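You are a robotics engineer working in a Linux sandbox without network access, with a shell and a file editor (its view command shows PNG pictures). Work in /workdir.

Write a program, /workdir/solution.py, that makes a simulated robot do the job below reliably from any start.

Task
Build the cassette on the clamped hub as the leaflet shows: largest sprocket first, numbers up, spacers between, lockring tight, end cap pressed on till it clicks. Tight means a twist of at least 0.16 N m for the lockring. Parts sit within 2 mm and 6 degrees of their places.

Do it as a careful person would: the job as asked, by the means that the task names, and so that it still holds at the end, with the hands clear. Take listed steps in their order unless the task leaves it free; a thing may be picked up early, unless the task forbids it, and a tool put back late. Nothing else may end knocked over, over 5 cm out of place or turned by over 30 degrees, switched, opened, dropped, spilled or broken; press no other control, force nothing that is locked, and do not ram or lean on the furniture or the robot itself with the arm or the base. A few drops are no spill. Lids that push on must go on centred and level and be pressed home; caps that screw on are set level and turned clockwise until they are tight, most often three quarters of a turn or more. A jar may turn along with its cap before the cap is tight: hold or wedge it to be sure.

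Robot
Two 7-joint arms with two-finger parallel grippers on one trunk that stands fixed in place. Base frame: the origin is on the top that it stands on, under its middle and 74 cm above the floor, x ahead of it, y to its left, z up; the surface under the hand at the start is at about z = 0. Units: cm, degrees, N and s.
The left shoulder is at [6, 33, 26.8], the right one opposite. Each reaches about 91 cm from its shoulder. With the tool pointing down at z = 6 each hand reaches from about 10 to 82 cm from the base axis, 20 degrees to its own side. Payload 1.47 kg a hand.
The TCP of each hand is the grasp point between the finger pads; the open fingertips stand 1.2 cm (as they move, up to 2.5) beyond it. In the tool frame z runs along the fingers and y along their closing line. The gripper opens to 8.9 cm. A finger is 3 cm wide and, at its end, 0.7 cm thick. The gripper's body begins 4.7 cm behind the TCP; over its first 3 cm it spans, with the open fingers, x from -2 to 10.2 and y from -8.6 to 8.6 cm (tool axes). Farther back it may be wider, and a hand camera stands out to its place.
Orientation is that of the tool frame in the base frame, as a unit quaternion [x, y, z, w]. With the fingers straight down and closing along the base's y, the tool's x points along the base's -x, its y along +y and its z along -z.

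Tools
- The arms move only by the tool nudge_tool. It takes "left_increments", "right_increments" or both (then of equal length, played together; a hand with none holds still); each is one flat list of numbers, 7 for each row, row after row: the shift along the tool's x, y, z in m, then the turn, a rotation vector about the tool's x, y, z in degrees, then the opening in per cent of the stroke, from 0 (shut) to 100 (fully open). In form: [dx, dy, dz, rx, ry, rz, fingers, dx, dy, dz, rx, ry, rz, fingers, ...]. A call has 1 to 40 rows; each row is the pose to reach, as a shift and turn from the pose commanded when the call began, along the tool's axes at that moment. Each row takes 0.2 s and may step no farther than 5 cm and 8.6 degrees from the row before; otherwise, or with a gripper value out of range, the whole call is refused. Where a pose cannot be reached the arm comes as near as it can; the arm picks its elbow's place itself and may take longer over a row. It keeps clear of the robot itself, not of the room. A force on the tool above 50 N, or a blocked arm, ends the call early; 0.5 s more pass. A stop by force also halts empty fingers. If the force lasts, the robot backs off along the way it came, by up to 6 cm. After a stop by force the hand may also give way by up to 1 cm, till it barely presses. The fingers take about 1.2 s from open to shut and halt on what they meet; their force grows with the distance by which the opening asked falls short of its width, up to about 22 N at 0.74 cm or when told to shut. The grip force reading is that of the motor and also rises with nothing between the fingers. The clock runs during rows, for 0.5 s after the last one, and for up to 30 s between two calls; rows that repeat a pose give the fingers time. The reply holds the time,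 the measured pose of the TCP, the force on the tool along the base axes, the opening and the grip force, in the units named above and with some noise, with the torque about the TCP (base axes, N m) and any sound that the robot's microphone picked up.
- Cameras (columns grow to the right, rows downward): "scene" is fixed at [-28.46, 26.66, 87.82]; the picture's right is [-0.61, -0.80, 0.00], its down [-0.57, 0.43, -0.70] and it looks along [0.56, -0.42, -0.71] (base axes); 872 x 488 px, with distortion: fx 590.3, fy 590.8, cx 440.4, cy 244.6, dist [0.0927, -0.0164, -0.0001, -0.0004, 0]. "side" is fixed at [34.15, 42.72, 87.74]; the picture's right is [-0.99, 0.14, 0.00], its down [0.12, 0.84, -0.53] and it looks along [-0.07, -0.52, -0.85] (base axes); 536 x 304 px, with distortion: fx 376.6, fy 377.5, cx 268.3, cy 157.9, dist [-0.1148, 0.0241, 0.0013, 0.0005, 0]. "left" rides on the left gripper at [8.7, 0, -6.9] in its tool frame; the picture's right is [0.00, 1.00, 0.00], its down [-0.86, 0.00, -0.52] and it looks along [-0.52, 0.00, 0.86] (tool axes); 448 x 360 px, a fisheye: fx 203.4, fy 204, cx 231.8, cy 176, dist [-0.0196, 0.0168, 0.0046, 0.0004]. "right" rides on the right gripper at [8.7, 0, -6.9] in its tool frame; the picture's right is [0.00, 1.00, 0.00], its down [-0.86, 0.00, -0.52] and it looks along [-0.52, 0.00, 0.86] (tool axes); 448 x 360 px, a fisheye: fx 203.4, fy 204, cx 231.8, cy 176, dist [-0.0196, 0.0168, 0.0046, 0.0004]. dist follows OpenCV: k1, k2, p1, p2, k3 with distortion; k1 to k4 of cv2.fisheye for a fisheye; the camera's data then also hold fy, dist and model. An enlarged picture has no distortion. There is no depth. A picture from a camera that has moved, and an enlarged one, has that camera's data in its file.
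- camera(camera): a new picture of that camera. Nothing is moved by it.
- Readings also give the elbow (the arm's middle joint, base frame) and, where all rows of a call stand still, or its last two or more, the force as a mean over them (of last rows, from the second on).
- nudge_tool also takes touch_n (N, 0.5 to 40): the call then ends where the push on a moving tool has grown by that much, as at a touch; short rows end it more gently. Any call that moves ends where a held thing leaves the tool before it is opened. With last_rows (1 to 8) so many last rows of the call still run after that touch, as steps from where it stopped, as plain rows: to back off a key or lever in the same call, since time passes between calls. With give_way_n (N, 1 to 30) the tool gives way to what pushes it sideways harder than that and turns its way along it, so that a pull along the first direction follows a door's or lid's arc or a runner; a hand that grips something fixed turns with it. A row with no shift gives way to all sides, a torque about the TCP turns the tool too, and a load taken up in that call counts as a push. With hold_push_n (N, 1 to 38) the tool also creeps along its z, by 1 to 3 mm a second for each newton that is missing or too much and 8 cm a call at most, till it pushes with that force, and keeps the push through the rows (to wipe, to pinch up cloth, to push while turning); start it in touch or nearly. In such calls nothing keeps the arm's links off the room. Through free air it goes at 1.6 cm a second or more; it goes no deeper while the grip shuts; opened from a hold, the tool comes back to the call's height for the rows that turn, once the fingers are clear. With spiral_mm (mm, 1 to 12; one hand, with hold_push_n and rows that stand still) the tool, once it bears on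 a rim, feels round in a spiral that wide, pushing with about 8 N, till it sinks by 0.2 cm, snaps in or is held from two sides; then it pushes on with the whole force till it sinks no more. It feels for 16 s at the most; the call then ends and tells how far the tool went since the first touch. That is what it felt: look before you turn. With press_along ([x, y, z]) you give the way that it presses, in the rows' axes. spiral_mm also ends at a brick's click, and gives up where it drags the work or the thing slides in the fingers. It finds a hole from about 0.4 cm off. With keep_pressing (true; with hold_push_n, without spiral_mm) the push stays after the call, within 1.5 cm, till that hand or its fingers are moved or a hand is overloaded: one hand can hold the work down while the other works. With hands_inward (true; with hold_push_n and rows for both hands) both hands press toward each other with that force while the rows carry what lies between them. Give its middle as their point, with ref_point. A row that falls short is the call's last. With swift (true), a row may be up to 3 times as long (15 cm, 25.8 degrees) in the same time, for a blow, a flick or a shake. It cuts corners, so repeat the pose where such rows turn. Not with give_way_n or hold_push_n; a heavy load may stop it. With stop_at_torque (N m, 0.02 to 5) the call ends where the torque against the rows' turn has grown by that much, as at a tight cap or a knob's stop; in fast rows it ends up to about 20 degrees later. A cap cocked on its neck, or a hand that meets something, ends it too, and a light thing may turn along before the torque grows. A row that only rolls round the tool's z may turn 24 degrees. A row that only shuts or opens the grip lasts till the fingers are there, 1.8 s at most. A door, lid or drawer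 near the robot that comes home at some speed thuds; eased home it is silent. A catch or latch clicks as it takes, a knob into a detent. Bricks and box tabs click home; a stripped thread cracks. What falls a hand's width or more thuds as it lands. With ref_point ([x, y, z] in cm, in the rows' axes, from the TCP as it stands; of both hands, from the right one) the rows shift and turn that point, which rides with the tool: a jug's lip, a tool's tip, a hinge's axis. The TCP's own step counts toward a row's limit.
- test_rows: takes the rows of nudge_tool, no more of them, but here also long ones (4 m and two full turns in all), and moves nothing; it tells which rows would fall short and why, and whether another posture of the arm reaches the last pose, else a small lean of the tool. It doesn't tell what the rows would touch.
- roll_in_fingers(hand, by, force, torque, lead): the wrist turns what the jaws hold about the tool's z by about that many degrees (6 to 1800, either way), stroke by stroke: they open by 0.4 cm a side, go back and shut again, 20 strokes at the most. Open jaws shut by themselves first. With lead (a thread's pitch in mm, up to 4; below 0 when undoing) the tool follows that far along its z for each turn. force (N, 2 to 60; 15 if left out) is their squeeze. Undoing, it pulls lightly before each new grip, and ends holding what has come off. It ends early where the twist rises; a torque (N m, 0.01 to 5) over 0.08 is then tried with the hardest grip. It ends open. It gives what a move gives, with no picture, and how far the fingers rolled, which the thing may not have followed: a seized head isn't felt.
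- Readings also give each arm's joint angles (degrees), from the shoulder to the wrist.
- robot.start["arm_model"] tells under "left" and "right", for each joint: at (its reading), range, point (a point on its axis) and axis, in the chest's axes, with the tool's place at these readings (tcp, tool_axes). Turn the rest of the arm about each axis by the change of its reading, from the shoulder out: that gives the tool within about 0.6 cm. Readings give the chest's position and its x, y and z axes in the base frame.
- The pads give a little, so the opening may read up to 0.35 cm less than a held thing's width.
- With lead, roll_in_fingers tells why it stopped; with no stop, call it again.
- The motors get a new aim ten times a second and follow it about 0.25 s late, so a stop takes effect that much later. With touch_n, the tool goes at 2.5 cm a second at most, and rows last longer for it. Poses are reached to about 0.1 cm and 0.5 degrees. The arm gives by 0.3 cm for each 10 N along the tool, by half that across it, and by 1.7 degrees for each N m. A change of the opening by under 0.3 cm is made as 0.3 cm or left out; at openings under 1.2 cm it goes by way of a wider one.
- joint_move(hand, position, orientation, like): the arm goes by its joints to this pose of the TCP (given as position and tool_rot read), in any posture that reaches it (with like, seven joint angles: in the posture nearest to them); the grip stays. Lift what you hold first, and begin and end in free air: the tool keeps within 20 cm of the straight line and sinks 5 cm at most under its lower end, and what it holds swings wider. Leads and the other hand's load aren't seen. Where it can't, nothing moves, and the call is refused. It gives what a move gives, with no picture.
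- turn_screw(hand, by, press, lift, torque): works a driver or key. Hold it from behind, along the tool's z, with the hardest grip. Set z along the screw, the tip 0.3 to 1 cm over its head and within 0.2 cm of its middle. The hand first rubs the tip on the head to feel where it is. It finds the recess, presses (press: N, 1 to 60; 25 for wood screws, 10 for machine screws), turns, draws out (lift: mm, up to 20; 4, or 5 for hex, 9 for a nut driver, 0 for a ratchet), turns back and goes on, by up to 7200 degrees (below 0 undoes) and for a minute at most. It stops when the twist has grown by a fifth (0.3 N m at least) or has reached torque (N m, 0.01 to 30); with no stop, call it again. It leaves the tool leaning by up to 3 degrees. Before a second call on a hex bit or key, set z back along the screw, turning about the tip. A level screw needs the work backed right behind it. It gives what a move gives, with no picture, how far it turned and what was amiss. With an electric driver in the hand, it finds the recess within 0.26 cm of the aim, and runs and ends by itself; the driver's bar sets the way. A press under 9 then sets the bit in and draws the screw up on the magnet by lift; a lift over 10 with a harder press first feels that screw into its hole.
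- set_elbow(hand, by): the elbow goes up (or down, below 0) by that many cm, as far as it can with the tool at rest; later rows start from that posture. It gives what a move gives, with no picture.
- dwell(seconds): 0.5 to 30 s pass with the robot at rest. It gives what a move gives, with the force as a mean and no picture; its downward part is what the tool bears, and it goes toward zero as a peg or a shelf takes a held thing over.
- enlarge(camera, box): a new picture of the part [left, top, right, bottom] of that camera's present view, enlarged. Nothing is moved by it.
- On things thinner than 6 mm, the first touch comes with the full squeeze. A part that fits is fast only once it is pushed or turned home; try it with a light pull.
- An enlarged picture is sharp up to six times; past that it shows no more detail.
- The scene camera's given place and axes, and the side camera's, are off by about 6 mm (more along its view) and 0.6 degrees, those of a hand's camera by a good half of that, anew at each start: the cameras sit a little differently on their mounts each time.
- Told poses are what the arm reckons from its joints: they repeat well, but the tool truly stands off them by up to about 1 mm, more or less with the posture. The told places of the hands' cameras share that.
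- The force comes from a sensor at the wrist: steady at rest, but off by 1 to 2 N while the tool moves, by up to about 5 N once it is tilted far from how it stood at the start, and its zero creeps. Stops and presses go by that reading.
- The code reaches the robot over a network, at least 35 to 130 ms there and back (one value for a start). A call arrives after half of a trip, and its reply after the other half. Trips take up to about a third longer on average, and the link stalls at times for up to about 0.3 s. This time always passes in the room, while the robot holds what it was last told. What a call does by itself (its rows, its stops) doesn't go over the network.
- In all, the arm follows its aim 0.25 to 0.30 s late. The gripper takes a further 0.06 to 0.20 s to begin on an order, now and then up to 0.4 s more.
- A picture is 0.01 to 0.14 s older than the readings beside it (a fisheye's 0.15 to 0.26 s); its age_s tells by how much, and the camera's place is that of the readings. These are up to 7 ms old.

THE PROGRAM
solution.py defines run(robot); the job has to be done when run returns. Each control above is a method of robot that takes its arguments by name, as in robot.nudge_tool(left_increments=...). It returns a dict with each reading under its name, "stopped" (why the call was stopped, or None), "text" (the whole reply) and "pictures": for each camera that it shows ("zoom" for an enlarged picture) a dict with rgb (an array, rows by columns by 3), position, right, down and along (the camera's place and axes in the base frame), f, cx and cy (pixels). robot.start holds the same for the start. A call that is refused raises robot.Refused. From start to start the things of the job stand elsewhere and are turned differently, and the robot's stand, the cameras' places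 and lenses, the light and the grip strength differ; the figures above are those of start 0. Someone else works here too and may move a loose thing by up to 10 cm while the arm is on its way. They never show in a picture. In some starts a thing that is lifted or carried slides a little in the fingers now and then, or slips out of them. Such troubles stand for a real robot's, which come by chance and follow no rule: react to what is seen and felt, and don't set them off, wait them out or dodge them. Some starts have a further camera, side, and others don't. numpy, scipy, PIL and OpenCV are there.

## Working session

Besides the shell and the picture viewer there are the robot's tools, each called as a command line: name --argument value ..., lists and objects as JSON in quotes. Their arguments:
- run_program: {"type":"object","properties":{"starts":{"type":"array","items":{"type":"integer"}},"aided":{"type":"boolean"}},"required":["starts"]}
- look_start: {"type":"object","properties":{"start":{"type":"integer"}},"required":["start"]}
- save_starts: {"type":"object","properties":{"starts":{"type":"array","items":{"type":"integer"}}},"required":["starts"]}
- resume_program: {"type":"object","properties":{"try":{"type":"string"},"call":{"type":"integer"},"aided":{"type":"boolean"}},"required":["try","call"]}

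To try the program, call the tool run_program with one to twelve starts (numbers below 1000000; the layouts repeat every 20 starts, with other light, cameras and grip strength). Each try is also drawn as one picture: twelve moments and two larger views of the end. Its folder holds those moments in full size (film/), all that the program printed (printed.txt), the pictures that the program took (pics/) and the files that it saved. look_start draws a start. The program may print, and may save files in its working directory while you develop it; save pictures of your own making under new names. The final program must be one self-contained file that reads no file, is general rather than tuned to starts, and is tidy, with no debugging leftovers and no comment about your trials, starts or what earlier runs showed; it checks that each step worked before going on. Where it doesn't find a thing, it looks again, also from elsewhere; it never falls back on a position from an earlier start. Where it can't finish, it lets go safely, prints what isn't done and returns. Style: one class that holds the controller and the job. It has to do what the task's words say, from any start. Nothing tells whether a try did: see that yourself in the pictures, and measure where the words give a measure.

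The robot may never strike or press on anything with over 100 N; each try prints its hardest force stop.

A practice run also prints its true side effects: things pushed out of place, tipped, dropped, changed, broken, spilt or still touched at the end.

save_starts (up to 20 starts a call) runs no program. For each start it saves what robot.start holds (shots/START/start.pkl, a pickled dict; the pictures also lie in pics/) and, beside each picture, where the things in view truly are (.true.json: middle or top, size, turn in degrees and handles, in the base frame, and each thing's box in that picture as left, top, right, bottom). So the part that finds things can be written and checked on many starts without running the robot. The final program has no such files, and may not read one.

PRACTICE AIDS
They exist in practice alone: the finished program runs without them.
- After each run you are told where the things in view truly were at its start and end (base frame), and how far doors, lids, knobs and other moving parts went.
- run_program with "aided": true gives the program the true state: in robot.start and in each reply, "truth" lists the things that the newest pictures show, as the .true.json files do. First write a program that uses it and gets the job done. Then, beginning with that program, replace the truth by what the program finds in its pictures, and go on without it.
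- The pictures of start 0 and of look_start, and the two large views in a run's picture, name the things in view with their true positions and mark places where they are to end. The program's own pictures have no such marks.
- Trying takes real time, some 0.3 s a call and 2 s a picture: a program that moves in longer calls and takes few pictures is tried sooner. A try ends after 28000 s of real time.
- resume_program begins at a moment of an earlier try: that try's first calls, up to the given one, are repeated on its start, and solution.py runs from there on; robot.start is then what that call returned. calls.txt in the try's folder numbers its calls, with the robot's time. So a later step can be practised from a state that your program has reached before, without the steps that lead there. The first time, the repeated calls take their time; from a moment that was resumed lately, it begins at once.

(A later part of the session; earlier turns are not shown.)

```bash
cd /workdir; cat src/p6_fit.py src/p7_find.py src/p8_survey.py
```

```text
    def plan_view(self, picture, middle, half, step):
        """The picture redrawn on the level through middle: the base-frame points of its cells and their tones."""
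        points = middle + grid(half, step)
        return points, sample(picture["tone"], self.project(picture, points))

    @staticmethod
    def peaks(points, score, floor, apart):
        """The best-scoring points above floor, best first and no two of them nearer than apart."""
        score, found = np.nan_to_num(score, nan=-np.inf), []
        while score.max() > floor and len(found) < 20:
            found.append(points.reshape(-1, 3)[score.argmax()])
            score = np.where(np.linalg.norm(points - found[-1], axis=-1) < apart, -np.inf, score)
        return found

    def strokes(self, picture, shape):
        """The middles of a shape's strokes in a picture and the unit vectors across them, toward the lighter side."""
        ends = self.project(picture, shape)
        run = unit(ends[..., 1, :] - ends[..., 0, :] + 1e-9)
        return ends.mean(-2), np.stack([-run[..., 1], run[..., 0]], -1)

    @staticmethod
    def contrast(picture, ahead, behind, mix):
        """The step in tone between two sets of pixels: signed for one mix, and by size for a pair of mixes."""
        step = np.nan_to_num(sample(picture["tone"], ahead) - sample(picture["tone"], behind)) @ np.transpose(mix)
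        return step if np.ndim(mix) == 1 else np.linalg.norm(step, axis=-1)

    def support(self, picture, shapes, mix, blur=1.0):
        """How well the picture's edges back each of these shapes, from 0 to 1."""
        middles, across = self.strokes(picture, shapes)
        step = self.contrast(picture, middles + blur * across, middles - blur * across, mix)
        return np.tanh(step / 0.25).mean(-1)

    def fit(self, picture, model, guess, mix, reach=4.0, faint=0.06):
        """Draws a model, a function from numbers to strokes, onto the nearest edges within reach pixels.

        Gives the numbers and the share of the strokes that lie on an edge.
        """
        values = np.array(guess, float)
        for span in (reach, reach * 0.6, 2.0, 1.5, 1.5):
            middles, across = self.strokes(picture, model(values))
            offsets = np.arange(-span - 0.5, span + 0.6, 0.25)
            line = middles[:, None] + offsets[:, None] * across[:, None]
            step = self.contrast(picture, line + 0.75 * across[:, None], line - 0.75 * across[:, None], mix)
            crest = (step[:, 1:-1] >= step[:, :-2]) & (step[:, 1:-1] > step[:, 2:])
            worth = crest * np.clip(step[:, 1:-1], 0, None) * np.exp(-0.5 * (offsets[1:-1] / span) ** 2)
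            best, each = worth.argmax(1) + 1, np.arange(len(step))
            before, top, after = (step[each, best + k] for k in (-1, 0, 1))
            miss = offsets[best] + np.clip(0.125 * (after - before) / np.maximum(2 * top - before - after, 1e-6), -1, 1)
            seen = (worth.max(1) > 0) & (top > faint)
            jac = np.stack([((self.strokes(picture, model(values + 0.01 * e))[0] - middles) * across).sum(1) / 0.01
                            for e in np.eye(len(values))], 1)
            change = np.zeros(len(values))
            for scale in (span, span / 2, span / 4, 0.4):
                weight = seen * np.clip(top, 0, 0.3) / (1 + ((miss - jac @ change) / scale) ** 2) ** 2
                normal = jac.T @ (jac * weight[:, None])
                change = np.linalg.solve(normal + 1e-3 * np.diag((jac ** 2).sum(0) + 1e-3), jac.T @ (weight * miss))
            values += change
        return values, float(np.mean(seen & (np.abs(miss - jac @ change) < 0.8)))

    def eye(self, picture, middle, axes=LEVEL):
        """Where a picture's camera stands, in the axes of a body."""
        return (self.camera(picture)[0] - middle) @ axes

    def locate(self, picture, shape, middle, axes, mix, half, swing=0, free=(0, 1, 2), reach=(8, 4)):
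        """Finds a rigid shape within half cm and swing degrees of a pose: its middle, its axes and how well it fits.

        free lists what may change: 0 to 2 are shifts along the body's axes and 3 to 5 turns about them.
        """
        chosen = np.eye(6)[list(free)]

        def model(v):
            change = v @ chosen
            return (shape @ turn(change[3:], 5).T + change[:3]) @ axes.T + middle

        pixel = np.linalg.norm(self.eye(picture, middle)) / picture["f"]
        step = max(1.5 * pixel, half / 12)
        spots = grid(half, step).reshape(-1, 3)
        twists = np.linspace(-swing, swing, int(swing) + 1) / 5
        sparse = slice(None, None, len(shape) // 200 + 1)
        scores = [self.support(picture, model(twist * chosen[:, 5])[sparse] + (spots @ axes.T)[:, None, None], mix,
                               step / pixel) for twist in twists]
        n, spot = np.unravel_index(np.argmax(scores), np.shape(scores))
        values = chosen @ np.r_[spots[spot], 0, 0, twists[n]]
        for span in reach:
            values, share = self.fit(picture, model, values, mix, span)
        change = values @ chosen
        return middle + axes @ change[:3], axes @ turn(change[3:], 5), share

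    # ------------------------------------------------------------------ finding things

    def hub_guesses(self, pictures):
        """Places where pictures from above show a bright flange over a blue vice, the likeliest first."""
        step, score = 0.25, 0
        apart = np.linalg.norm(grid(4.5, step), axis=-1)
        flange, around, vice = (apart > 2.1) & (apart < 3.0), (apart > 3.3) & (apart < 4.2), apart < 4.5
        for picture in pictures:
            for z, mix, pattern in ((FLANGE_TOP, GREY, flange / flange.sum() - around / around.sum()),
                                    (1.0, BLUE, 2 * vice / vice.sum())):
                points, tone = self.plan_view(picture, level((28, 0), z), 27, step)
                score += cv2.filter2D(np.nan_to_num(tone @ mix - np.nanmedian(tone @ mix)), -1, pattern)
        return self.peaks(points * [1, 1, 0], np.where(points[..., 0] < 43, score, 0), 0.3, 4)

    def hub_model(self, xy, rise=0.0, flange=True):
        """The circles of the hub as seen from above; rise lifts them, to allow for the camera's height."""
        rings = [(0.855, 14.8, -1), (0.593, 16.1, 1), (0.5, AXLE_TOP, -1)] + [(FLANGE_RADIUS, FLANGE_TOP, -1)] * flange
        return np.vstack([circle(level(xy, z + rise), radius)[:, ::way] for radius, z, way in rings])

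    def bare_hub(self, picture, guess):
        """The hub's axis and how much nearer it looks than it should, in a picture from above; None if not there."""
        spots = level(guess, 0) + grid(1.5, 0.1).reshape(-1, 3)
        flange = circle(UP * FLANGE_TOP, FLANGE_RADIUS)[:, ::-1]
        spot = spots[self.support(picture, flange + spots[:, None, None], GREY, 0.2 * picture["f"] / 24).argmax()]
        values, _ = self.fit(picture, lambda v: flange + v, spot, GREY, 10)
        values, share = self.fit(picture, lambda v: self.hub_model(v, v[2]), values, GREY, 3)
        self.log('bare hub', values, share)  #DBG
        return values if share > 0.6 else None

    def spline_phase(self, picture, xy, rise):
        """The bearing of one of the hub's splines, from the bright spots that their ends make."""
        angles = np.arange(360)
        ring = np.array([1.565, 1.59])[:, None, None] * heading(angles) + level(xy, BODY_TOP + rise)
        tone = (sample(picture["tone"], self.project(picture, ring)) @ GREY).mean(0)
        return np.angle(tone @ np.exp(2j * np.pi * angles / SPLINE_PITCH), deg=True) * SPLINE_PITCH / 360

    def pegged_spacers(self, picture):
        """The top middles of the spacers that a picture shows on their pegs."""
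        step, eye = 0.15, self.camera(picture)[0]
        points, tone = self.plan_view(picture, level(self.hub, PEG_TOP), 30, step)
        grey = np.nan_to_num(tone @ GREY, nan=float(np.nanmean(tone)))
        apart = np.hypot(*np.mgrid[-17:18, -17:18]) * step
        pattern = -np.exp(-0.5 * ((apart - (SPACER_RADIUS + PEG_RADIUS) / 2) / 0.2) ** 2)
        score = cv2.matchTemplate(grey, pattern.astype(np.float32), cv2.TM_CCOEFF_NORMED)
        found = []
        for guess in self.peaks(points[17:-17, 17:-17], score, 0.5, 3.5):
            shape = np.vstack([silhouette(circle(guess, SPACER_RADIUS), 0.2, eye), circle(guess, PEG_RADIUS)[:, ::-1]])
            shift, share = self.fit(picture, lambda v: shape + level(v, 0), (0, 0), GREY, 2.5)
            if share > 0.6:
                found.append(guess + level(shift, 0))
        return found

    def rack_guesses(self, pictures):
        """Middles and yaws of the wooden boards that may be racks, nearest to the hub first."""
        step = 0.3
        views = [self.plan_view(picture, level(self.hub, RACK_TOP), 51, step) for picture in pictures]
        blue = np.ma.masked_invalid([tone @ BLUE for _, tone in views])
        wood = np.clip((np.ma.median(blue, (1, 2))[:, None, None] - blue) / 0.25, 0, 1).mean(0).filled(0)
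        yaws, scores, points = np.arange(-45, 46, 3), [], views[0][0]
        for yaw in yaws:
            out = (np.abs(grid(14.4, step) @ turn(UP, yaw))[..., :2] - RACK_HALF).max(-1)
            inside, margin = out < 0, (out > 0.2) & (out < 1.2)
            scores.append(cv2.filter2D(wood.astype(np.float32), -1, inside / inside.sum() - margin / margin.sum()))
        found = self.peaks(points, np.max(scores, 0), 0.35, 9)
        return [(p, yaws[np.argmax(scores, 0)[(points == p).all(-1)][0]])
                for p in sorted(found, key=lambda p: np.linalg.norm(p - self.hub))]

    def slots(self, picture, middle, yaw):
        """The floors of a rack's slots, each with the axes of a plate that stands in it with its number to the robot."""
        axes = turn(UP, yaw)
        corners = np.array([(1, -1, 0), (1, 1, 0), (-1, 1, 0), (-1, -1, 0)]) * (*RACK_HALF, 0)
        shape = silhouette(polygon(corners, 16), RACK_TOP, self.eye(picture, middle, axes))
        middle, axes, share = self.locate(picture, shape, middle, axes, BLUE, 2.4, 8, (0, 1, 5))
        self.log('rack', middle, bearing_of(axes[:, 0]), share)  #DBG
        standing = turn(axes[:, 1], 2) @ np.column_stack([-UP, -axes[:, 1], -axes[:, 0]])
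        return [(level(middle + axes[:, 0] * (SLOT_PITCH * n - 0.35), SLOT_FLOOR), standing) for n in range(-2, 3)]

    def showing(self, picture, k, middle, axes):
        """The edges of a standing plate that show above the rack, in its own axes."""
        shape = plate_edges(k, self.eye(picture, middle, axes))
        return shape[(shape @ axes[2] + middle[2]).min(1) > RACK_TOP]

    def standing_plate(self, picture, k, middle, axes, half):
        """Finds a plate that stands within half cm of a pose: its middle, its axes and how well it fits."""
        def settle(start, tried):
            shape = self.showing(picture, k, start, tried)
            start = self.locate(picture, shape @ tried.T, start, LEVEL, EITHER, half, free=(0, 1), reach=[3])[0]
            return self.locate(picture, shape, start, tried, EITHER, 0.1, 4, range(6), reach=(4, 2))

        side = np.cross(UP, axes[:, 2])
        found = max((settle(middle, turn(side, lean) @ axes) for lean in (-2, 0, 2)), key=share_of)
        if found[2] < 0.6:
            rolled = [found[1] @ turn(UP, angle) for angle in range(0, 360, 3)]
            shapes = [self.showing(picture, k, found[0], a)[::2] @ a.T + found[0] for a in rolled]
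            spots = (grid(0.3, 0.1) @ found[1].T).reshape(-1, 1, 1, 3)
            best = np.argmax([self.support(picture, shape + spots, EITHER).max() for shape in shapes])
            found = max(found, settle(found[0], rolled[best]), key=share_of)
        self.log('standing', k, found[0], found[0] - middle, np.degrees(found[1][:, 2] - axes[:, 2]), np.degrees(found[1][:, 0] - axes[:, 0]), found[2])  #DBG
        return found

    def find_plate(self, picture, k, middle, axes, half, swing):
        shape = plate_edges(k, self.eye(picture, middle, axes))
        return self.locate(picture, shape, middle, axes, EITHER, half, swing, range(6))

    def find_axle(self, picture):
        shape = self.hub_model(ORIGIN, flange=False)
        return self.locate(picture, shape, self.axis[picture["hand"]], LEVEL, GREY, 0.6, free=(0, 1), reach=[3])[0]

    def find_stack(self, hand):
        """The hub's axis as this hand's camera sees it now, by the near rims of the plates that are on it."""
        guess = self.axis[hand]
        picture = self.snap(hand, level(guess, 11.5), 7.5)
        eye, rims = self.eye(picture, guess), []
        for k, yaw in self.stacked.items():
            rim = rim_shape(k) @ turn(UP, yaw).T + UP * (seat(k) + PLATE_THICK / 2)
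            rim = rim[unit(rim.mean(1)[:, :2]) @ unit(eye[:2]) > -0.35]
            rims += [rim, rim[flanks(rim, eye)] - UP * PLATE_THICK]
        axis, _, share = self.locate(picture, np.vstack(rims), guess, LEVEL, EITHER, 0.3, reach=[3])
        self.log('stack', axis - guess, share)  #DBG
        return axis if share > 0.25 else guess

    def find_round(self, picture, name, top, half, axes=LEVEL, held=False):
        """Finds a round part whose top is within half cm of a place: that top, the part's axes and how well it fits."""
        picture = self.coarsened(picture, top, 0.07 if name == "lockring" else 0.025)
        shape = round_edges(name, self.eye(picture, top, axes), hole=held)
        reach = (20, 8, 3) if held else (8, 3)
        return self.locate(picture, shape, top, axes, ROUND[name][3], half, free=range(5 if held else 3), reach=reach)

    def loose_guesses(self, picture, name):
        """Places on the bench near the hub where a picture may show this part, the likeliest first."""
        radius, _, _, mix, height, _ = ROUND[name]
        step = 0.15
        points, tone = self.plan_view(picture, level(self.hub, height * 0.7), 30, step)
        tone = np.nan_to_num(tone @ mix, nan=float(np.nanmedian(tone @ mix)))
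        apart = np.linalg.norm(grid(radius + 1.5, step), axis=-1)
        part = (apart < radius - 0.1) & (apart >= ROUND[name][1])
        around = (apart > radius + 0.5) & (apart < radius + 1.5)
        score = cv2.filter2D(tone, -1, around / around.sum() - part / part.sum())
        near = np.linalg.norm((points - self.hub)[..., :2], axis=-1)
        score[(near > 29) | (near < 4) | (points[..., 0] > self.hub[0] + 16)] = 0
        return [level(p, height) for p in self.peaks(points, score, 0.3, 3)]

    # ------------------------------------------------------------------ survey

    def find_hub(self):
        """Looks over the bench with both hands and checks the likeliest places of the hub from close by."""
        for x, y in ((27, 12), (33, 5)):
            for hand, eye in zip(HANDS, np.array([(x, y, 47.0), (x, -y, 47.0)])):
                self.park(OTHER[hand])
                self.look(hand, eye, level(eye, 0))
                self.wide.append(self.wide_snap(hand, level(eye, 0), 60))
            for guess in self.hub_guesses(self.wide)[:3]:
                self.look("right", level(guess, 34), guess)
                seen = self.bare_hub(self.snap("right", level(guess, 12), 4.5), guess)
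                if seen is not None:
                    self.hub = level(seen, 0)
                    self.boxes = self.room(self.hub)
                    return
        raise RuntimeError("the hub is not to be seen")

    def calibrate(self, hand):
        """Finds a camera's mount error and the hub's axis, from how hub and spacers look at two bearings."""
        self.park(OTHER[hand])
        close, bearings = [], range(0, 360, 20)
        for _ in range(5):
            bearing = self.look(hand, level(self.hub, 34), self.hub, bearings)
            bearings = range(bearing + 120, bearing + 241, 20)
            self.wide.append(self.wide_snap(hand, self.hub, 30))
            picture = self.snap(hand, level(self.hub, 12), 4.5)
            seen = self.bare_hub(picture, self.hub)
            if seen is not None:
                close.append((picture, self.project(picture, self.hub_model(seen, seen[2])[::12, 0])))
                self.phase = self.spline_phase(picture, seen, seen[2])
            if len(close) == 2:
                break
        else:
            raise RuntimeError("the hub does not show from above")
        rings, sightings = [], []
        for picture in self.wide:
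            for ring in self.pegged_spacers(picture) if picture["hand"] == hand else []:
                n = next((n for n, known in enumerate(rings) if np.linalg.norm(ring - known) < 2), len(rings))
                rings += [ring] * (n == len(rings))
                sightings.append((picture, n, self.project(picture, ring)))

        def misses(v):
            mount, axis, places = v[:6], v[6:8], v[8:].reshape(-1, 2)
            far = [(self.project(p, level(places[n], PEG_TOP), mount) - at) * 350 / p["f"] for p, n, at in sightings]
            near = [(self.project(p, self.hub_model(axis)[::12, 0], mount) - at) * 730 / p["f"] for p, at in close]
            return np.r_[np.ravel(far), np.ravel(near), mount[:3] / 0.5, mount[3:] / 0.4]

        guess = np.r_[np.zeros(6), self.hub[:2], np.reshape(rings, (-1, 3))[:, :2].ravel()]
        found = least_squares(misses, guess, loss="soft_l1").x
        self.mount[hand], self.axis[hand] = found[:6], level(found[6:8], 0)
        self.spacers = [level(xy, PEG_TOP) for xy in found[8:].reshape(-1, 2)]
        self.log('calib', hand, found[:8], self.phase, len(rings), len(sightings))  #DBG

    def find_racked(self, wide):
        """Finds the racks in wide pictures, then looks at each from two sides to tell which plate stands where."""
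        wanted = [k for k in range(len(PLATES)) if k not in self.stacked]
        slots, scores = [], []
        spots = grid(0.3, 0.075).reshape(-1, 1, 1, 3)
        guesses = [(p, yaw) for p, yaw in self.rack_guesses(wide) if np.linalg.norm(p - self.hub) > 15]
        for side in (1, -1):
            for middle, yaw in [(p, yaw) for p, yaw in guesses if (p - self.hub)[1] * side > 0][:1]:
                score = 0
                for ahead in (9, -13):
                    picture = self.overview(level(middle + heading(yaw) * ahead, 38), middle + 2 * UP, 15)
                    stands = self.slots(picture, middle, yaw)
                    poses = [(k, foot - axes[:, 0] * PLATES[k][1], axes) for foot, axes in stands for k in wanted]
                    shapes = [self.showing(picture, k, p, axes)[::2] @ axes.T + p for k, p, axes in poses]
                    score += np.array([self.support(picture, shape + spots, EITHER).max() for shape in shapes]) ** 0.5
                slots += stands
                scores += list(score.reshape(5, -1))
        rows, columns = linear_sum_assignment(np.reshape(scores, (-1, len(wanted))), maximize=True)
        self.racked = {wanted[c]: (slots[r][0] - slots[r][1][:, 0] * PLATES[wanted[c]][1], slots[r][1])
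                       for r, c in zip(rows, columns)}
        self.log('racked', [wanted[c] for c in columns], np.array([scores[r][c] for r, c in zip(rows, columns)]))  #DBG

    def survey(self):
        self.wide = []
        for hand in HANDS:
            self.grip(hand, STROKE)
        self.find_hub()
        for hand in HANDS[::-1]:
            self.calibrate(hand)
        self.hub = (self.axis["left"] + self.axis["right"]) / 2
        self.find_racked(self.wide)

    def viewpoints(self):
        """Pictures of the bench round the hub from one place after another, beginning with another one each time."""
        places = np.array([(-10, 0, 40), (-4, 12, 40), (-4, -12, 40), (-14, 8, 32), (-14, -8, 32), (4, 0, 42)])
        for place in np.roll(places, -self.searches, 0):
            self.searches += 1
            try:
                picture = self.overview(self.hub + place, self.hub + place * [1, 1, 0] / 2, 28)
            except RuntimeError:
                continue
            yield picture
```

```bash
cd /workdir; cat src/p9_plate.py
```

```text
    # ------------------------------------------------------------------ plates

    @staticmethod
    def bite(k):
        """How far from a plate's middle the TCP holds it: deep, but clear of the hub if the plate is fed that way."""
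        return finger_reach(0) + (0.6 if k >= FIRST_SMALL else max(2.3, PLATES[k][1] - 3.2))

    def pick_track(self, k, lean, flip):
        middle, plate = self.racked[k]
        face = plate[:, 2]
        rise = unit(UP - face * face[2])
        along = turn(face, lean) @ -rise
        grasp, clear = middle - along * self.bite(k), middle - along * (PLATES[k][1] + finger_reach(0) + 1.5)
        way = [clear - along * 3 - face * 6, clear, grasp, grasp + rise * 2.5, grasp + rise * 2.5 - along * 5.5]
        return [(p, tool_frame(along, flip * face)) for p in way]

    def feed_track(self, hand, k, bearing, flip):
        """The poses that hold a pinched plate over the hub from this side, numbers up, lower it and leave it."""
        along = turn(np.cross(heading(bearing), UP), 5 if k else 8) @ -heading(bearing)
        axes = tool_frame(along, flip * unit(UP - along * along[2]))
        heights = (22, 21) if k >= FIRST_SMALL else (20, FEED_DEPTH)
        high, low = (level(self.axis[hand], z) - along * self.bite(k) for z in heights)
        return [(high, axes), (low, axes), (low - along * 6, axes)]

    def mismatch(self, k, plate):
        """The turn that brings the notches of a plate with these axes over the splines."""
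        return wrap(self.phase - bearing_of(plate[:, 0]), SPLINE_PITCH) if k else 0.0

    def feeds(self, hand, k, flip, held):
        """The tracks that feed a plate with these axes in the tool frame, and what its notches make each one cost."""
        tracks = [self.feed_track(hand, k, bearing if hand == "left" else -bearing, flip) for bearing in FEED_BEARINGS]
        turns = np.array([self.mismatch(k, track[0][1] @ held) for track in tracks])
        return tracks, 60 * np.maximum(np.abs(turns) - 5, 0) * (k < FIRST_SMALL)

    def choose_pinch(self, k):
        """Sends a hand to the pinch that suits both the rack and the hub; gives the hand, the lean and the flip."""
        holds = [(lean, flip) for lean in range(-50, 51, 10) for flip in (1, -1)]
        tracks, extra = [self.pick_track(k, *hold) for hold in holds], {}
        for hand in HANDS:
            costs = {flip: self.costs(hand, self.feeds(hand, k, flip, LEVEL)[0], 1) for flip in (1, -1)}
            extra[hand] = np.array([
                2 * abs(lean) + (costs[flip] + self.feeds(hand, k, flip, track[0][1].T @ self.racked[k][1])[1]).min()
                for (lean, flip), track in zip(holds, tracks)])
        hand, n = self.send(tracks, 1.6, extra)
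        self.log('hold', k, hand, holds[n])  #DBG
        return hand, *holds[n]

    def sight_plate(self, hand, k):
        """Takes a last look at a racked plate, and forgets its place if it is not there."""
        middle, axes = self.racked.pop(k)
        *pose, share = self.standing_plate(self.snap(hand, middle, PLATES[k][1] + 2), k, middle, axes, 1.5)
        if share < 0.5:
            raise RuntimeError("the plate is not in its slot")
        self.racked[k] = tuple(pose)

    def reslot(self, k):
        """Takes a small sprocket that is too near an arm's column by its rim and stands it two slots farther off."""
        across = rim_width(k)

        def track(lean, flip):
            middle, plate = self.racked[k]
            face = unit(plate[:, 2] * [1, 1, 0])
            along, low = (turn(np.cross(face, UP), lean) @ v for v in (-UP, -face))
            grasp = middle + along * (0.75 - finger_reach(across)) - low * 0.7
            way = [-along * 8, -along * 5, ORIGIN, UP * 2.5, UP * 2.5 - face * 2 * SLOT_PITCH]
            return [(grasp + p, tool_frame(along, flip * np.cross(UP, face))) for p in way]

        holds = [(lean, flip) for lean in range(25, 51, 5) for flip in (1, -1)]
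        hand, n = self.send([track(*hold) for hold in holds], across + 1.2)
        self.sight_plate(hand, k)
        way, (middle, plate) = track(*holds[n]), self.racked[k]
        self.pick(hand, way, across - 0.5, across + 0.4)
        top, axes = way[-1]
        for aside in (0, 0.12, -0.12, 0.24, -0.24):
            goal = top + plate[:, 2] * aside - UP * 2.5
            self.glide(hand, [(goal + UP * 2.2, axes), (goal, axes)], step=0.5, touch_n=4)
            if self.pose(hand)[0][2] < goal[2] + 0.9:
                break
        self.let_go(hand, across + 1.2)
        self.shift(hand, -7 * axes[:, 2])
        self.racked[k] = middle + goal - way[2][0], plate

    def take_plate(self, k):
        """Pinches a plate and brings it over the hub; gives the hand and the plate's pose in its tool frame."""
        try:
            hand, lean, flip = self.choose_pinch(k)
        except RuntimeError:
            if k < FIRST_SMALL or self.racked[k][0][0] > self.hub[0] - 3:
                raise
            self.reslot(k)
            hand, lean, flip = self.choose_pinch(k)
        self.sight_plate(hand, k)
        track = self.pick_track(k, lean, flip)
        offset, held = UP * self.bite(k), track[2][1].T @ self.racked[k][1]
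        self.pick(hand, track, 0.04, 0.5)
        rim = heading(np.arange(0, 360, 30))[:, [0, 2, 1]] * (PLATES[k][1] - 1) + offset
        self.load[hand], self.carried = np.c_[rim, np.full(len(rim), 1.3)], k
        self.go(hand, *self.feeds(hand, k, flip, held))
        return hand, offset, held

    def plate_in_hand(self, viewer, hand, k, offset, held, rough):
        """Where a plate sits in a hand, as the viewer's camera sees it: its pose in the tool frame and the picture."""
        p, axes = self.pose(hand)
        picture = self.snap(viewer, p + axes @ offset, PLATES[k][1] + 1.0)
        for half, swing in ((0.2, 2), (1.2, 12), (2.0, 30))[rough:]:
            middle, plate, share = self.find_plate(picture, k, p + axes @ offset, axes @ held, half, swing)
            self.log('in hand', k, 'slide', (middle - p) @ axes - offset, np.degrees(Rotation.from_matrix(axes.T @ plate @ held.T).as_rotvec()), share)  #DBG
            if share > 0.4:
                return (middle - p) @ axes, axes.T @ plate, picture
        raise RuntimeError("the plate does not show in the fingers")

    def release_plate(self, hand, k):
        self.let_go(hand, 0.8)
        self.shift(hand, self.aim[hand][1][:, 2] * (self.bite(k) - PLATES[k][1] - 3.6), step=1)

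    def feed_plate(self, k, hand, offset, held):
        """Lines a pinched plate up under the other hand's camera, starts it on the splines and lets it slide."""
        viewer = OTHER[hand]
        self.shift(hand, -2.7 * UP, rest=0)
        self.grip(viewer, STROKE)
        self.look(viewer, level(self.axis[viewer], 36), self.axis[viewer])
        for n, twist in enumerate((0, *TWISTS)):
            offset, held, picture = self.plate_in_hand(viewer, hand, k, offset, held, rough=n == 0)
            axle, axes = self.find_axle(picture), self.pose(hand)[1]
            self.log('feed', k, self.pose(hand)[0] + axes @ offset - axle, self.mismatch(k, axes @ held))  #DBG
            axes = turn(UP, self.mismatch(k, axes @ held) + twist) @ axes
            if n == 0:
                self.glide(hand, [(level(axle, 17.3) - axes @ offset, axes)], rest=0)
            self.glide(hand, [(level(axle, 15.2 if n else 15.7) - axes @ offset, axes)], touch_n=4)
            if n and self.thread(hand, offset, level(axle, FEED_DEPTH), axes, BODY_TOP - 0.25):
                break
            if n:
                self.glide(hand, [(level(axle, 15.7) - axes @ offset, axes)])
        else:
            raise RuntimeError("the plate does not go onto the splines")
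        self.shift(hand, UP * (FEED_DEPTH - (self.aim[hand][0] + axes @ offset)[2]), rest=0)
        self.stacked[k] = bearing_of((axes @ held)[:, 0])
        self.release_plate(hand, k)
        self.shift(hand, 5 * UP, rest=0)

    def hand_over(self, k, giver, offset, held):
        """The other hand takes a pinched sprocket by its rim; gives the sprocket's pose in its tool frame."""
        hand, across = OTHER[giver], rim_width(k)
        self.shift(giver, -UP, rest=0)

        def track():
            p, axes = self.pose(giver)
            plate, away = axes @ held, bearing_of(held[2])
            tool = tool_frame(-plate[:, 2], plate @ heading(away + 90 - wrap(away, 360 / PLATES[k][0])))
            return [(p + axes @ offset + plate[:, 2] * (finger_reach(across) + z), tool) for z in (5, 1.5, -0.35)]

        self.grip(hand, min(STROKE, across + 1.6))
        load, self.load[giver] = self.load[giver], NO_LOAD
        try:
            self.go(hand, [track()])
            for n in (1, 2):
                offset, held, _ = self.plate_in_hand(hand, giver, k, offset, held, rough=n == 1)
                self.glide(hand, track()[n:n + 1], touch_n=5)
            self.grip(hand, 0)
            if abs(self.width(hand) - across) > 0.45:
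                self.grip(hand, min(STROKE, across + 1.6))
                raise RuntimeError("the second hand did not get the sprocket by its rim")
        finally:
            self.load[giver] = load
        (p, axes), (q, others) = self.pose(hand), self.pose(giver)
        self.release_plate(giver, k)
        self.park(giver)
        return (q + others @ offset - p) @ axes, axes.T @ others @ held

    def lower_plate(self, k, hand, offset, held):
        """Sets a sprocket that is held by its rim on the splines."""
        for n, twist in enumerate((0, *TWISTS)):
            offset, held, _ = self.plate_in_hand(hand, hand, k, offset, held, rough=False)
            axis, plate = self.find_stack(hand), self.pose(hand)[1] @ held
            yaw = bearing_of(plate[:, 0]) + self.mismatch(k, plate)
            axes = turn(UP, yaw + twist) @ held.T
            self.glide(hand, [(level(axis, 15.2 if n else 17.0) - axes @ offset, axes)], touch_n=5)
            home, limit = axis + UP * (seat(k) - 0.3), axis[2] + max(BODY_TOP - 0.25, seat(k) + 0.15)
            if n and self.thread(hand, offset, home, axes, limit) or n == len(TWISTS):
                break
            if n:
                self.glide(hand, [(level(axis, 17.0) - axes @ offset, axes)])
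        self.stacked[k] = yaw
        self.let_go(hand, min(STROKE, rim_width(k) + 0.9))
        self.glide(hand, [(level(self.aim[hand][0], 22), axes)])

    def hub_tracks(self, hand, heights, bearings=range(0, 360, 20)):
        return [[(level(self.axis[hand], z), upright(b)) for z in heights] for b in bearings]

    def press(self, hand, top, opening, force=6, rub=None, bearings=range(0, 360, 20)):
        """Presses down with a fingertip on each side of the axle; gives how far above top the tips were stopped.

        rub is a shift and a twist through which the fingertips drag what they press on, with a wiggle at the end.
        """
        self.park(OTHER[hand])
        self.grip(hand, opening)
        reach = finger_reach(opening)
        tracks = self.hub_tracks(hand, (22, max(16, top + 1) + reach, top + reach - 0.06 * force), bearings)
        track = tracks[self.go(hand, tracks)]
        self.glide(hand, track[1:2], rest=0)
        self.glide(hand, track[2:], step=0.4, touch_n=force)
        if rub is not None:
            p, axes = self.aim[hand]
            way = [(p + rub[0] + a / 5000 * heading(a), turn(UP, rub[1] + 3 * heading(a / 2)[1]) @ axes)
                   for a in range(0, 721, 40)]
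            self.glide(hand, way, step=0.1, spin=2, hold_push_n=4)
            self.shift(hand, 0.5 * UP)
            self.glide(hand, [(level(self.aim[hand][0], track[2][0][2]), self.aim[hand][1])], step=0.3, touch_n=force)
        height = self.pose(hand)[0][2] - reach - top
        self.log('press', top, height, rub)  #DBG
        self.glide(hand, [(level(self.aim[hand][0], 20), self.aim[hand][1])])
        return height

    def plate_on_hub(self, hand, k):
        """How a plate lies on the hub: its middle from the axle's foot and its axes; None if it does not show."""
        self.grip(hand, STROKE)
        self.look(hand, level(self.axis[hand], 36), self.axis[hand])
        picture = self.snap(hand, level(self.hub, seat(k)), PLATES[k][1] + 1.6)
        axle, flat = self.find_axle(picture), turn(UP, self.stacked[k])
        centred = [(level(axle, z), flat) for z in np.linspace(seat(k), BODY_TOP, 4)]
        hooked = [(level(axle, BODY_TOP - tilt / 60) + 0.8 * heading(a), turn(heading(a + 90), tilt) @ flat)
                  for a in range(0, 360, 30) for tilt in (10, 25)]
        for poses in (centred, hooked):
            middle, plate, share = max((self.find_plate(picture, k, *pose, 0.5, 20) for pose in poses), key=share_of)
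            self.log('on hub', k, middle - level(axle, seat(k)), np.degrees(plate[:2, 2]), self.mismatch(k, plate), share)  #DBG
            if share > 0.35:
                return middle - axle, plate
        return None

    def seat_plate(self, hand, k):
        """Presses a plate home; where it stays high, drags it to where the camera says that it belongs."""
        top, rub = seat(k) + PLATE_THICK / 2, None
        for n in range(6):
            height = self.press(hand, top, 3.9 if k else 5.5, 6 + n, rub, range(70 * n, 70 * n + (60 if n else 360), 20))
            if height < 0.14:
                return
            seen = self.plate_on_hub(hand, k)
            rub = (-level(seen[0], 0), self.mismatch(k, seen[1])) if seen else (ORIGIN, 12 * (-1) ** n)
            if height < 0.24 and np.linalg.norm(rub[0]) < (0.12 if k else 0.3) and abs(rub[1]) < 3:
                return
        raise RuntimeError("the plate does not go home")

    def fit_plate(self, k):
        hand = self.nearer_hand()
        if k not in self.stacked:
            if k not in self.racked:
                self.find_racked(list(islice(self.viewpoints(), 3)))
            if k not in self.racked:
                raise RuntimeError("the plate is not to be seen")
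            giver, offset, held = self.take_plate(k)
            hand = OTHER[giver]
            if k < FIRST_SMALL:
                self.feed_plate(k, giver, offset, held)
            else:
                self.lower_plate(k, hand, *self.hand_over(k, giver, offset, held))
        self.racked.pop(k, None)
        self.seat_plate(hand, k)

    def nearer_hand(self):
        return min(HANDS, key=lambda hand: np.linalg.norm(self.pose(hand)[0] - self.hub))
```

```bash
cd /workdir; cat src/pa_ring.py src/pb_job.py; cat lg.sh emb.sh; cat dev/off.py dev/xh.py; ls runs | tail -30
```

```text
    # ------------------------------------------------------------------ round parts

    @staticmethod
    def rim_track(name, top, lean, bearing):
        """The way to take a round part by its rim; leaning fingers hold it near their lower edge."""
        axes = turn(upright(bearing)[:, 1], lean) @ upright(bearing)
        along, high, aside = axes[:, 2], axes[:, 0] * np.sign(axes[2, 0]), min(1, abs(lean) / 25)
        tips = top + UP * ((1.5 - aside) * high[2] - ROUND[name][5]) + high * aside
        grasp = tips - along * finger_reach(2 * ROUND[name][0])
        return [(grasp + p, axes) for p in (-along * 8, -along * 4, ORIGIN, UP * 1.5, UP * 1.5 - along * 4)]

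    def take_round(self, name, tops):
        """Takes the handiest of some round parts, striking it from the list; gives the hand and its pose in the tool."""
        radius = ROUND[name][0]
        for leans in ([0], [0, 15, -15, 25, -25, 35, -35, 45, -45]):
            holds = [(n, lean, b) for n in range(len(tops)) for lean in leans for b in range(0, 360, 20)]
            tracks = [self.rim_track(name, tops[n], lean, b) for n, lean, b in holds]
            if min(self.costs(hand, tracks, 2 * radius + 1).min() for hand in HANDS) < 150:
                break
        beside = [any(0 < np.linalg.norm(top - tops[n]) < 7 and abs(unit(top - tops[n]) @ track[0][1][:, 1]) > 0.7
                      for top in tops) for (n, _, _), track in zip(holds, tracks)]
        extra = 4 * np.abs([lean for _, lean, _ in holds]) + 40 * np.array(beside)
        hand, best = self.send(tracks, 2 * radius + (1 if name == "spacer" else 1.6), extra)
        n, lean, bearing = holds[best]
        guess = tops.pop(n)
        self.glide(hand, tracks[best][1:2])
        top, _, share = self.find_round(self.snap(hand, guess, radius + 1.6), name, guess, 1.3)
        self.log('take', name, hand, lean, bearing, top, top - guess, share)  #DBG
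        if share < 0.55 or abs(top[2] - guess[2]) > 0.5:
            raise RuntimeError(f"the {name} is not where it was seen")
        track = self.rim_track(name, top, lean, bearing)
        self.pick(hand, track, 2 * radius - 0.22, 2 * radius + 0.2)
        grasp, axes = track[2]
        self.load[hand] = np.array([[*(top - grasp - UP * ROUND[name][2] / 2) @ axes, radius + 0.4]])
        return hand, (top - grasp) @ axes, axes.T

    def round_in_hand(self, hand, name, offset, held):
        """Where a round part sits in the fingers: the middle of its top and its axes, in the tool frame."""
        p, axes = self.pose(hand)
        picture = self.snap(hand, p + axes @ offset, ROUND[name][0] + 1.3)
        top, part, share = max((self.find_round(picture, name, p + axes @ offset, 1.0, turn(axes[:, 1], tilt) @ axes @ held, True)
                                for tilt in (0, 15, -15)), key=share_of)
        self.log('in hand', name, 'slide', (top - p) @ axes - offset, np.degrees(part[:2, 2]), share)  #DBG
        if share < 0.45:
            raise RuntimeError(f"the {name} does not show in the fingers")
        return (top - p) @ axes, axes.T @ part

    def set_round(self, hand, name, offset, held, start, rest, force):
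        """Lines a held round part up with the hub, its top at the height start, and lowers it toward the height rest.

        It is let go once it is within 0.3 cm of that, or as near as the fingertips allow.
        """
        above = AXLE_TOP + ROUND[name][4] * (name != "spacer") + 1.9
        turns = [turn(UP, b) @ held.T for b in range(0, 360, 20)]
        tracks = [[(level(self.axis[hand], z) - a @ offset, a) for z in (above + 2.5, above, rest)] for a in turns]
        self.glide(hand, tracks[self.go(hand, tracks)][1:2])
        for n in range(4):
            offset, held = self.round_in_hand(hand, name, offset, held)
            axis, axes = self.find_stack(hand), self.pose(hand)[1]
            tilt = np.degrees(np.cross(axes @ held[:, 2], UP))
            axes = turn(tilt, np.linalg.norm(tilt) > 3) @ axes
            goal = rest
            if name == "spacer":
                tips = axes[2] @ (UP * finger_reach(self.width(hand)) - offset) - 1.5 * abs(axes[2, 0])
                goal = rest - SPACER_THICK - tips
            self.glide(hand, [(level(axis, z) - axes @ offset, axes) for z in (above - 0.8, start)], rest=0, step=1.5)
            if self.thread(hand, offset, level(axis, goal - 0.3), axes, goal + 0.3, force) or n == 3:
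                break
            self.glide(hand, [(level(axis, above) - axes @ offset, axes)], step=1.5)
        self.placed.add(name)
        self.let_go(hand, 2 * ROUND[name][0] + 0.9)
        self.glide(hand, [(level(self.aim[hand][0], 20.5), axes)])

    def fit_spacer(self, k):
        hand, top = self.nearer_hand(), seat(k) + PLATE_THICK / 2 + SPACER_THICK
        if "spacer" not in self.placed:
            if not self.spacers:
                self.spacers = next(filter(None, map(self.pegged_spacers, self.viewpoints())), [])
            if not self.spacers:
                raise RuntimeError("no spacer is to be seen")
            try:
                hand, offset, held = self.take_round("spacer", self.spacers)
            except RuntimeError:
                self.spacers = []
                raise
            self.set_round(hand, "spacer", offset, held, 15.3, top, 5)
        for n in range(4):
            rub = (ORIGIN, 0) if n else None
            if self.press(hand, top, 3.75, 6, rub, range(90 * n, 90 * n + (60 if n else 360), 20)) < 0.22:
                return self.placed.remove("spacer")
        raise RuntimeError("the spacer does not go home")

    def take_loose(self, name):
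        """Finds a round part on the bench and takes it."""
        for picture in self.viewpoints():
            found = [self.find_round(picture, name, guess, 1.0) for guess in self.loose_guesses(picture, name)[:5]]
            self.log('loose', name, [(np.round(f[0], 1).tolist(), round(f[2], 2)) for f in found])  #DBG
            for top, _, share in sorted(found, key=share_of, reverse=True):
                if share > 0.7:
                    sight = top - self.camera(picture)[0]
                    rise = ROUND[name][4] - top[2]
                    if abs(rise) < 6:
                        return self.take_round(name, [top + sight * rise / sight[2]])
        raise RuntimeError(f"the {name} is not to be seen")

    def twist_held(self, hand):
        """The twist in N m that the gripped lockring bears when the fingers try to turn it on."""
        self.grip(hand, 0)
        slack, twists = self.reading[hand + "_moment"][2], []
        for _ in range(4):
            p, axes = self.aim[hand]
            self.glide(hand, [(p, turn(UP, -2) @ axes)], spin=1, rest=2)
            twists.append(self.reading[hand + "_moment"][2] - slack)
        self.grip(hand, 5.2)
        self.log('twists', np.array(twists))  #DBG
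        return np.median(twists)

    def fit_lockring(self):
        hand = self.nearer_hand()
        if "lockring" not in self.placed:
            hand, offset, held = self.take_loose("lockring")
            self.set_round(hand, "lockring", offset, held, 17.0, LOCKRING_SET, 6)
        self.park(OTHER[hand])
        self.grip(hand, 5.2)
        tracks = self.hub_tracks(hand, (22, 20, 17))
        track = tracks[self.go(hand, tracks)]
        self.glide(hand, track[1:2])
        axis, axes = self.find_stack(hand), track[0][1]
        for n in range(5):
            tips = level(axis, max(LOCKRING_SET - 0.2 * n, LOCKRING_TIGHT + 0.1) - 0.7)
            self.glide(hand, [(tips + UP * finger_reach(3.8), axes)], opening=5.2, touch_n=5)
            reply = self.robot.roll_in_fingers(hand=hand, by=720, lead=1.0, torque=0.22)
            self.take_in(hand, reply)
            self.log('roll', reply['fingers rolled'], reply['stopped'], reply['text'].split('strokes')[1][:150], self.pose(hand)[0])  #DBG
            axes = upright(bearing_of(self.aim[hand][1][:, 0]))
            if reply["fingers rolled"] < 715 or n == 4:
                self.glide(hand, [(tips + UP * finger_reach(3.8), axes)], opening=5.2, touch_n=5)
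                if self.twist_held(hand) > 0.185:
                    break
        else:
            raise RuntimeError("the lockring does not come tight")
        self.shift(hand, 4 * UP)
        if self.press(hand, LOCKRING_TIGHT, 2.5) > 0.2:
            raise RuntimeError("the lockring is tight but not down on the sprockets")

    def fit_cap(self):
        hand = self.nearer_hand()
        if "end cap" not in self.placed:
            hand, offset, held = self.take_loose("end cap")
            self.heard = ""
            self.set_round(hand, "end cap", offset, held, 18.6, CAP_HOME + 0.6, 14)
        for force in (24, 30, 36):
            if self.press(hand, CAP_HOME, 0.3, force) < 0.25 and ("snap" in self.heard or "click" in self.heard):
                return
        raise RuntimeError("the end cap does not click home")

    # ------------------------------------------------------------------ the job

    def clear_hands(self):
        """Draws both hands clear of the work and puts down whatever they hold."""
        for hand in sorted(HANDS, key=lambda hand: not self.opening[hand]):
            with suppress(RuntimeError, self.robot.Refused):
                if not self.opening[hand] and self.clearance(hand, self.joints(hand))[0] < 2:
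                    self.shift(hand, 5 * UP, step=1.5)
                    self.log('lifted clear')  #DBG
                if not self.opening[hand] and hand in self.source:
                    self.put_back(hand)
            with suppress(RuntimeError, self.robot.Refused):
                self.back_off(hand)
                self.park(hand)
        self.carried = None

    def persist(self, name, step):
        """Tries a step until it has worked; tells whether it did."""
        for attempt in range(6):
            try:
                self.log('STEP', name)  #DBG
                step()
                return True
            except (RuntimeError, self.robot.Refused) as trouble:
                print(f"{name}: {trouble}")
                self.log('TROUBLE', name, trouble)  #DBG
                self.on_trouble()  #DBG
                self.clear_hands()
        return False

    def on_trouble(self):  #DBG
        pass  #DBG

    def steps(self):
        steps = [("survey", self.survey)]
        for k, (teeth, _) in enumerate(PLATES):
            steps.append((f"{teeth}-tooth sprocket" if teeth else "spoke guard", partial(self.fit_plate, k)))
            if 0 < k < len(PLATES) - 1:
                steps.append((f"spacer {k}", partial(self.fit_spacer, k)))
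        return steps + [("lockring", self.fit_lockring), ("end cap", self.fit_cap)]

    def build(self):
        steps = self.steps()
        while steps and self.persist(*steps[0]):
            steps.pop(0)
            self.checkpoint(len(steps))  #DBG
        self.clear_hands()
        print("Not done: " + ", ".join(name for name, _ in steps) if steps else "The cassette is built.")

    def checkpoint(self, n):  #DBG
        import pickle  #DBG
        d = {k: v for k, v in self.__dict__.items() if k not in ('robot', 'reading', 'log', 'wide')}  #DBG
        d['last'] = {k: v for k, v in self.reading.items() if k not in ('pictures', 'truth')}  #DBG
        d['first'] = {**d['last'], 'pictures': {h: {**self.robot.start['pictures'][h], 'rgb': np.zeros((360, 448, 0), np.uint8)} for h in HANDS}}  #DBG
        pickle.dump(d, open(f'left{n}.pkl', 'wb'))  #DBG


def run(robot):
    CassetteBuilder(robot).build()
#!/bin/bash
# compact log of a run: lg.sh dir [from-regex] [lines]
sed -n "/${2:-.}/,\$p" runs/$1/log.txt | grep -v '] jm' | awk '!/glide/ || /stopped|sound|reach/' | sed -E "s/np.float64//g; s/, \[[0-9.]+, [0-9.]+, 0\.[23]\]\)/)/g; s/stopped in row ([0-9]+) .*/STOP\1/; s/sprocket //g" | cut -c1-${4:-210} | head -${3:-70}
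#!/bin/bash
# emb.sh run name -> dev/state.py, prints the call number
python3 - "$@" <<'P'
import sys,pickle,base64
d,n=sys.argv[1:3]; b=open(f'runs/{d}/{n}.pkl','rb').read(); s=pickle.loads(b)
open('dev/state.py','w').write(f"\nimport base64,pickle\nSTATE={base64.b64encode(b)!r}\ndef restore(robot):\n    s=pickle.loads(base64.b64decode(STATE)); first=s.pop('first'); now=robot.start\n    class R:\n        def __getattr__(_,k): return first if k=='start' else getattr(robot,k)\n    c=CassetteBuilder(R()); c.__dict__.update(s); c.reading=now if 'left_position' in now else s['last']; return c\n")
L=[l.split() for l in open(f'runs/{d}/calls.txt')]
print([l for l in L if abs(float(l[1])-s['last']['t'])<.16])
P
import sys,glob,json,pickle,time,os; sys.path.insert(0,'/workdir/dev'); sys.path.insert(0,'/workdir'); os.chdir('/workdir')
os.system('cat src/p*.py > dev/sol.py')
from sol import *
from true import TRUE
from mont import mont
np.set_printoptions(precision=2,suppress=True,linewidth=200)
class Fake:
    class Refused(Exception): pass
    def __init__(s,n): s.start=pickle.load(open(f'shots/{n%20}/start.pkl','rb'))
def ctl(n=0):
    c=CassetteBuilder(Fake(n)); c.log=lambda *a: print(*[np.round(i,2) if isinstance(i,(float,np.ndarray)) else i for i in a]); return c
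def pic(f,hand='left'):
    j=json.load(open(f[:-4]+'.json')); j['rgb']=cv2.imread(f)[:,:,::-1].copy(); p=CassetteBuilder.develop(hand,j); p['rgb']=j['rgb']; p['file']=f; return p
def files(d): return sorted(glob.glob(f'runs/{d}/pics/*_zoom.png'))
def draw(c,p,shapes,k=2,col=(0,255,0)):
    im=cv2.resize(p['rgb'][:,:,::-1],None,fx=k,fy=k,interpolation=cv2.INTER_CUBIC)
    for s in shapes:
        for a,b in (c.project(p,s)+.5)*k-.5:
            if np.isfinite([a,b]).all() and np.abs([a,b]).max()<1e4:
                a,b=a*.75+b*.25,a*.25+b*.75; cv2.line(im,tuple(int(v*16) for v in a),tuple(int(v*16) for v in b),col,1,cv2.LINE_AA,4)
    return im
def state(run,name):
    s=pickle.load(open(f'runs/{run}/{name}.pkl','rb')); c=ctl(0); c.robot.start=s.pop('first'); c.__dict__.update(s); c.reading=s['last']; return c
def why(c,hand,track,width,n=150):
    for m,(p,ax) in enumerate(track):
        q=c.rng.uniform([-120, -70, -120, 40, -170, 0, -170], [120, 90, 120, 170, 170, 150, 170],(n,7))
        q,ok=c.inverse(hand,p,ax,q,50); q=q[ok]
        q=q[np.minimum(q - JOINT_RANGE[:, 0], JOINT_RANGE[:, 1] - q).min(1)>13] if len(q) else q
        if not len(q): print('  ',m,'no ik'); continue
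        g=c.clearance(hand,q,width,m>0,REST); b=g.argmax(); ce,r,link=c.balls(hand,q[b],width); k=(link>=2)&((link<8)|(m==0))
        bx=[]
        for middle,axes,half in c.boxes:
            out=np.abs((ce[0,k]-middle)@axes)-half; bx.append((np.linalg.norm(np.maximum(out,0),axis=1)+np.minimum(out.max(1),0)-r[k]).min())
        print('  ',m,len(q),g[b].round(1),q[b].round(),'col',drum_gap(ce[:,link>=3],r[link>=3],COLUMNS).round(1),'drums',drum_gap(ce[:,k],r[k],c.drums()).round(1),'box',np.round(bx,1))

HUBS={0:(26,-9),1:(31,11),2:(26,1),3:(26,-4),4:(36,16),5:(31,-9),6:(36,16),7:(36,16),8:(26,1),9:(31,11),10:(36,6),11:(36,6),12:(36,-4),13:(26,-4),14:(36,16),15:(31,11),16:(36,-14),17:(31,1),18:(36,16),19:(31,-4)}
import pickle,os
def save(c,name):
    d={k:v for k,v in c.__dict__.items() if k not in ('robot','reading','log')}
    d['last']={k:v for k,v in c.reading.items() if k not in ('pictures','truth')}; d['first']={**d['last'],'pictures':{h:{**c.robot.start['pictures'][h],'rgb':np.zeros((360,448,0),np.uint8)} for h in HANDS}}
    pickle.dump(d,open(name+'.pkl','wb'))
def truth(c,tag=''):
    r=c.robot.camera(camera='scene')
    T=r.get('truth',[])
    c.log('TRUTH',tag,' '.join(f"{t['centre'][2]}"+(f"(d{np.linalg.norm(np.array(t['centre'][:2])-c.hub[:2]):.1f},t{t['tilt']})" if t['tilt']>1 or np.linalg.norm(np.array(t['centre'][:2])-c.hub[:2])>.17 else '') for t in sorted(T,key=lambda t:t['centre'][2]) if np.linalg.norm(np.array(t['centre'][:2])-c.hub[:2])<5))
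    return T
def prep(robot,s):
    c=CassetteBuilder(robot); W={}
    for h,y in (('left',12),('right',-12)):
        c.park(OTHER[h]); eye=np.array([27,y,47.]); c.look(h,eye,level(eye,0)); W[h]=[c.snap(h,level(eye,0),60)]
    c.hub=np.array([*HUBS[s],0.]); c.boxes=c.room(c.hub)
    c.racked={k:(np.array(m),np.array(n)) for k,(m,n) in TRUE[s]['plates'].items()}
    for h in ('right','left'): c.calibrate(h,W[h])
    c.hub=(c.axis['left']+c.axis['right'])/2
    return c
019_start4
020_start4
021_start4
022_start0
023_start0
024_start0
025_start0
026_start0
027_start0
028_start0
029_start0
030_start0
031_start0
032_start0
033_start101
033_start104
034_start104
035_start0
036_start200
036_start201
036_start202
036_start203
036_start204
036_start205
036_start206
036_start207
036_start208
036_start209
036_start210
036_start211
```

```bash
cd /workdir; for s in 200 201 202 203 204 205 206 207 208 209 210 211; do echo "== $s"; cat runs/036_start$s/printed.txt | sort | uniq -c | sort -k1,1nr | cut -c1-200 | head -12; tail -1 runs/036_start$s/calls.txt; done; ls runs/036_start203 | head -40
```

```text
== 200
      6 12-tooth sprocket: neither arm can get to its work
      1 18-tooth sprocket: the plate does not show in the fingers
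      1 Not done: 12-tooth sprocket, lockring, end cap
879 1257.8 s nudge_tool
== 201
      5 32-tooth sprocket: the plate is not in its slot
      1 32-tooth sprocket: the plate does not show in the fingers
      1 Not done: 32-tooth sprocket, spacer 1, 28-tooth sprocket, spacer 2, 25-tooth sprocket, spacer 3, 22-tooth sprocket, spacer 4, 20-tooth sprocket, spacer 5, 18-tooth sprocket, spacer 6, 16-tooth
261 302.9 s joint_move
== 202
      3 32-tooth sprocket: the plate is not in its slot
      2 32-tooth sprocket: the plate is not to be seen
      2 spoke guard: the plate is not in its slot
      1 32-tooth sprocket: the plate does not show in the fingers
      1 Not done: 32-tooth sprocket, spacer 1, 28-tooth sprocket, spacer 2, 25-tooth sprocket, spacer 3, 22-tooth sprocket, spacer 4, 20-tooth sprocket, spacer 5, 18-tooth sprocket, spacer 6, 16-tooth
312 387.3 s joint_move
== 203
      6 14-tooth sprocket: the plate is not in its slot
      1 Not done: 14-tooth sprocket, spacer 8, 12-tooth sprocket, lockring, end cap
792 1056.7 s joint_move
== 204
      5 spoke guard: the plate is not in its slot
      1 Not done: spoke guard, 32-tooth sprocket, spacer 1, 28-tooth sprocket, spacer 2, 25-tooth sprocket, spacer 3, 22-tooth sprocket, spacer 4, 20-tooth sprocket, spacer 5, 18-tooth sprocket, space
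      1 spoke guard: the right hand has lost its part
212 244.9 s joint_move
== 205
      2 16-tooth sprocket: the plate does not go home
      1 22-tooth sprocket: the plate does not go onto the splines
      1 The cassette is built.
      1 end cap: the left hand has lost its part
1131 1914.2 s joint_move
== 206
      1 The cassette is built.
797 1172.9 s joint_move
== 207
      1 12-tooth sprocket: the plate does not show in the fingers
      1 14-tooth sprocket: the plate does not show in the fingers
      1 The cassette is built.
878 1364.5 s joint_move
== 208
      6 20-tooth sprocket: the plate is not in its slot
      1 Not done: 20-tooth sprocket, spacer 5, 18-tooth sprocket, spacer 6, 16-tooth sprocket, spacer 7, 14-tooth sprocket, spacer 8, 12-tooth sprocket, lockring, end cap
      1 spacer 4: the spacer does not go home
      1 spacer 4: the spacer is not where it was seen
653 896.0 s joint_move
== 209
      1 12-tooth sprocket: the plate does not show in the fingers
      1 The cassette is built.
838 1225.4 s joint_move
== 210
      6 18-tooth sprocket: the plate does not go home
      1 Not done: 18-tooth sprocket, spacer 6, 16-tooth sprocket, spacer 7, 14-tooth sprocket, spacer 8, 12-tooth sprocket, lockring, end cap
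      1 spacer 5: the left arm cannot get to its work
1016 1513.8 s joint_move
== 211
      2 14-tooth sprocket: the plate does not show in the fingers
      1 The cassette is built.
840 1265.1 s joint_move
calls.txt
film
film.png
left10.pkl
left11.pkl
left12.pkl
left13.pkl
left14.pkl
left15.pkl
left16.pkl
left17.pkl
left18.pkl
left19.pkl
left20.pkl
left5.pkl
left6.pkl
left7.pkl
left8.pkl
left9.pkl
log.txt
pics
printed.txt
solution.py
```

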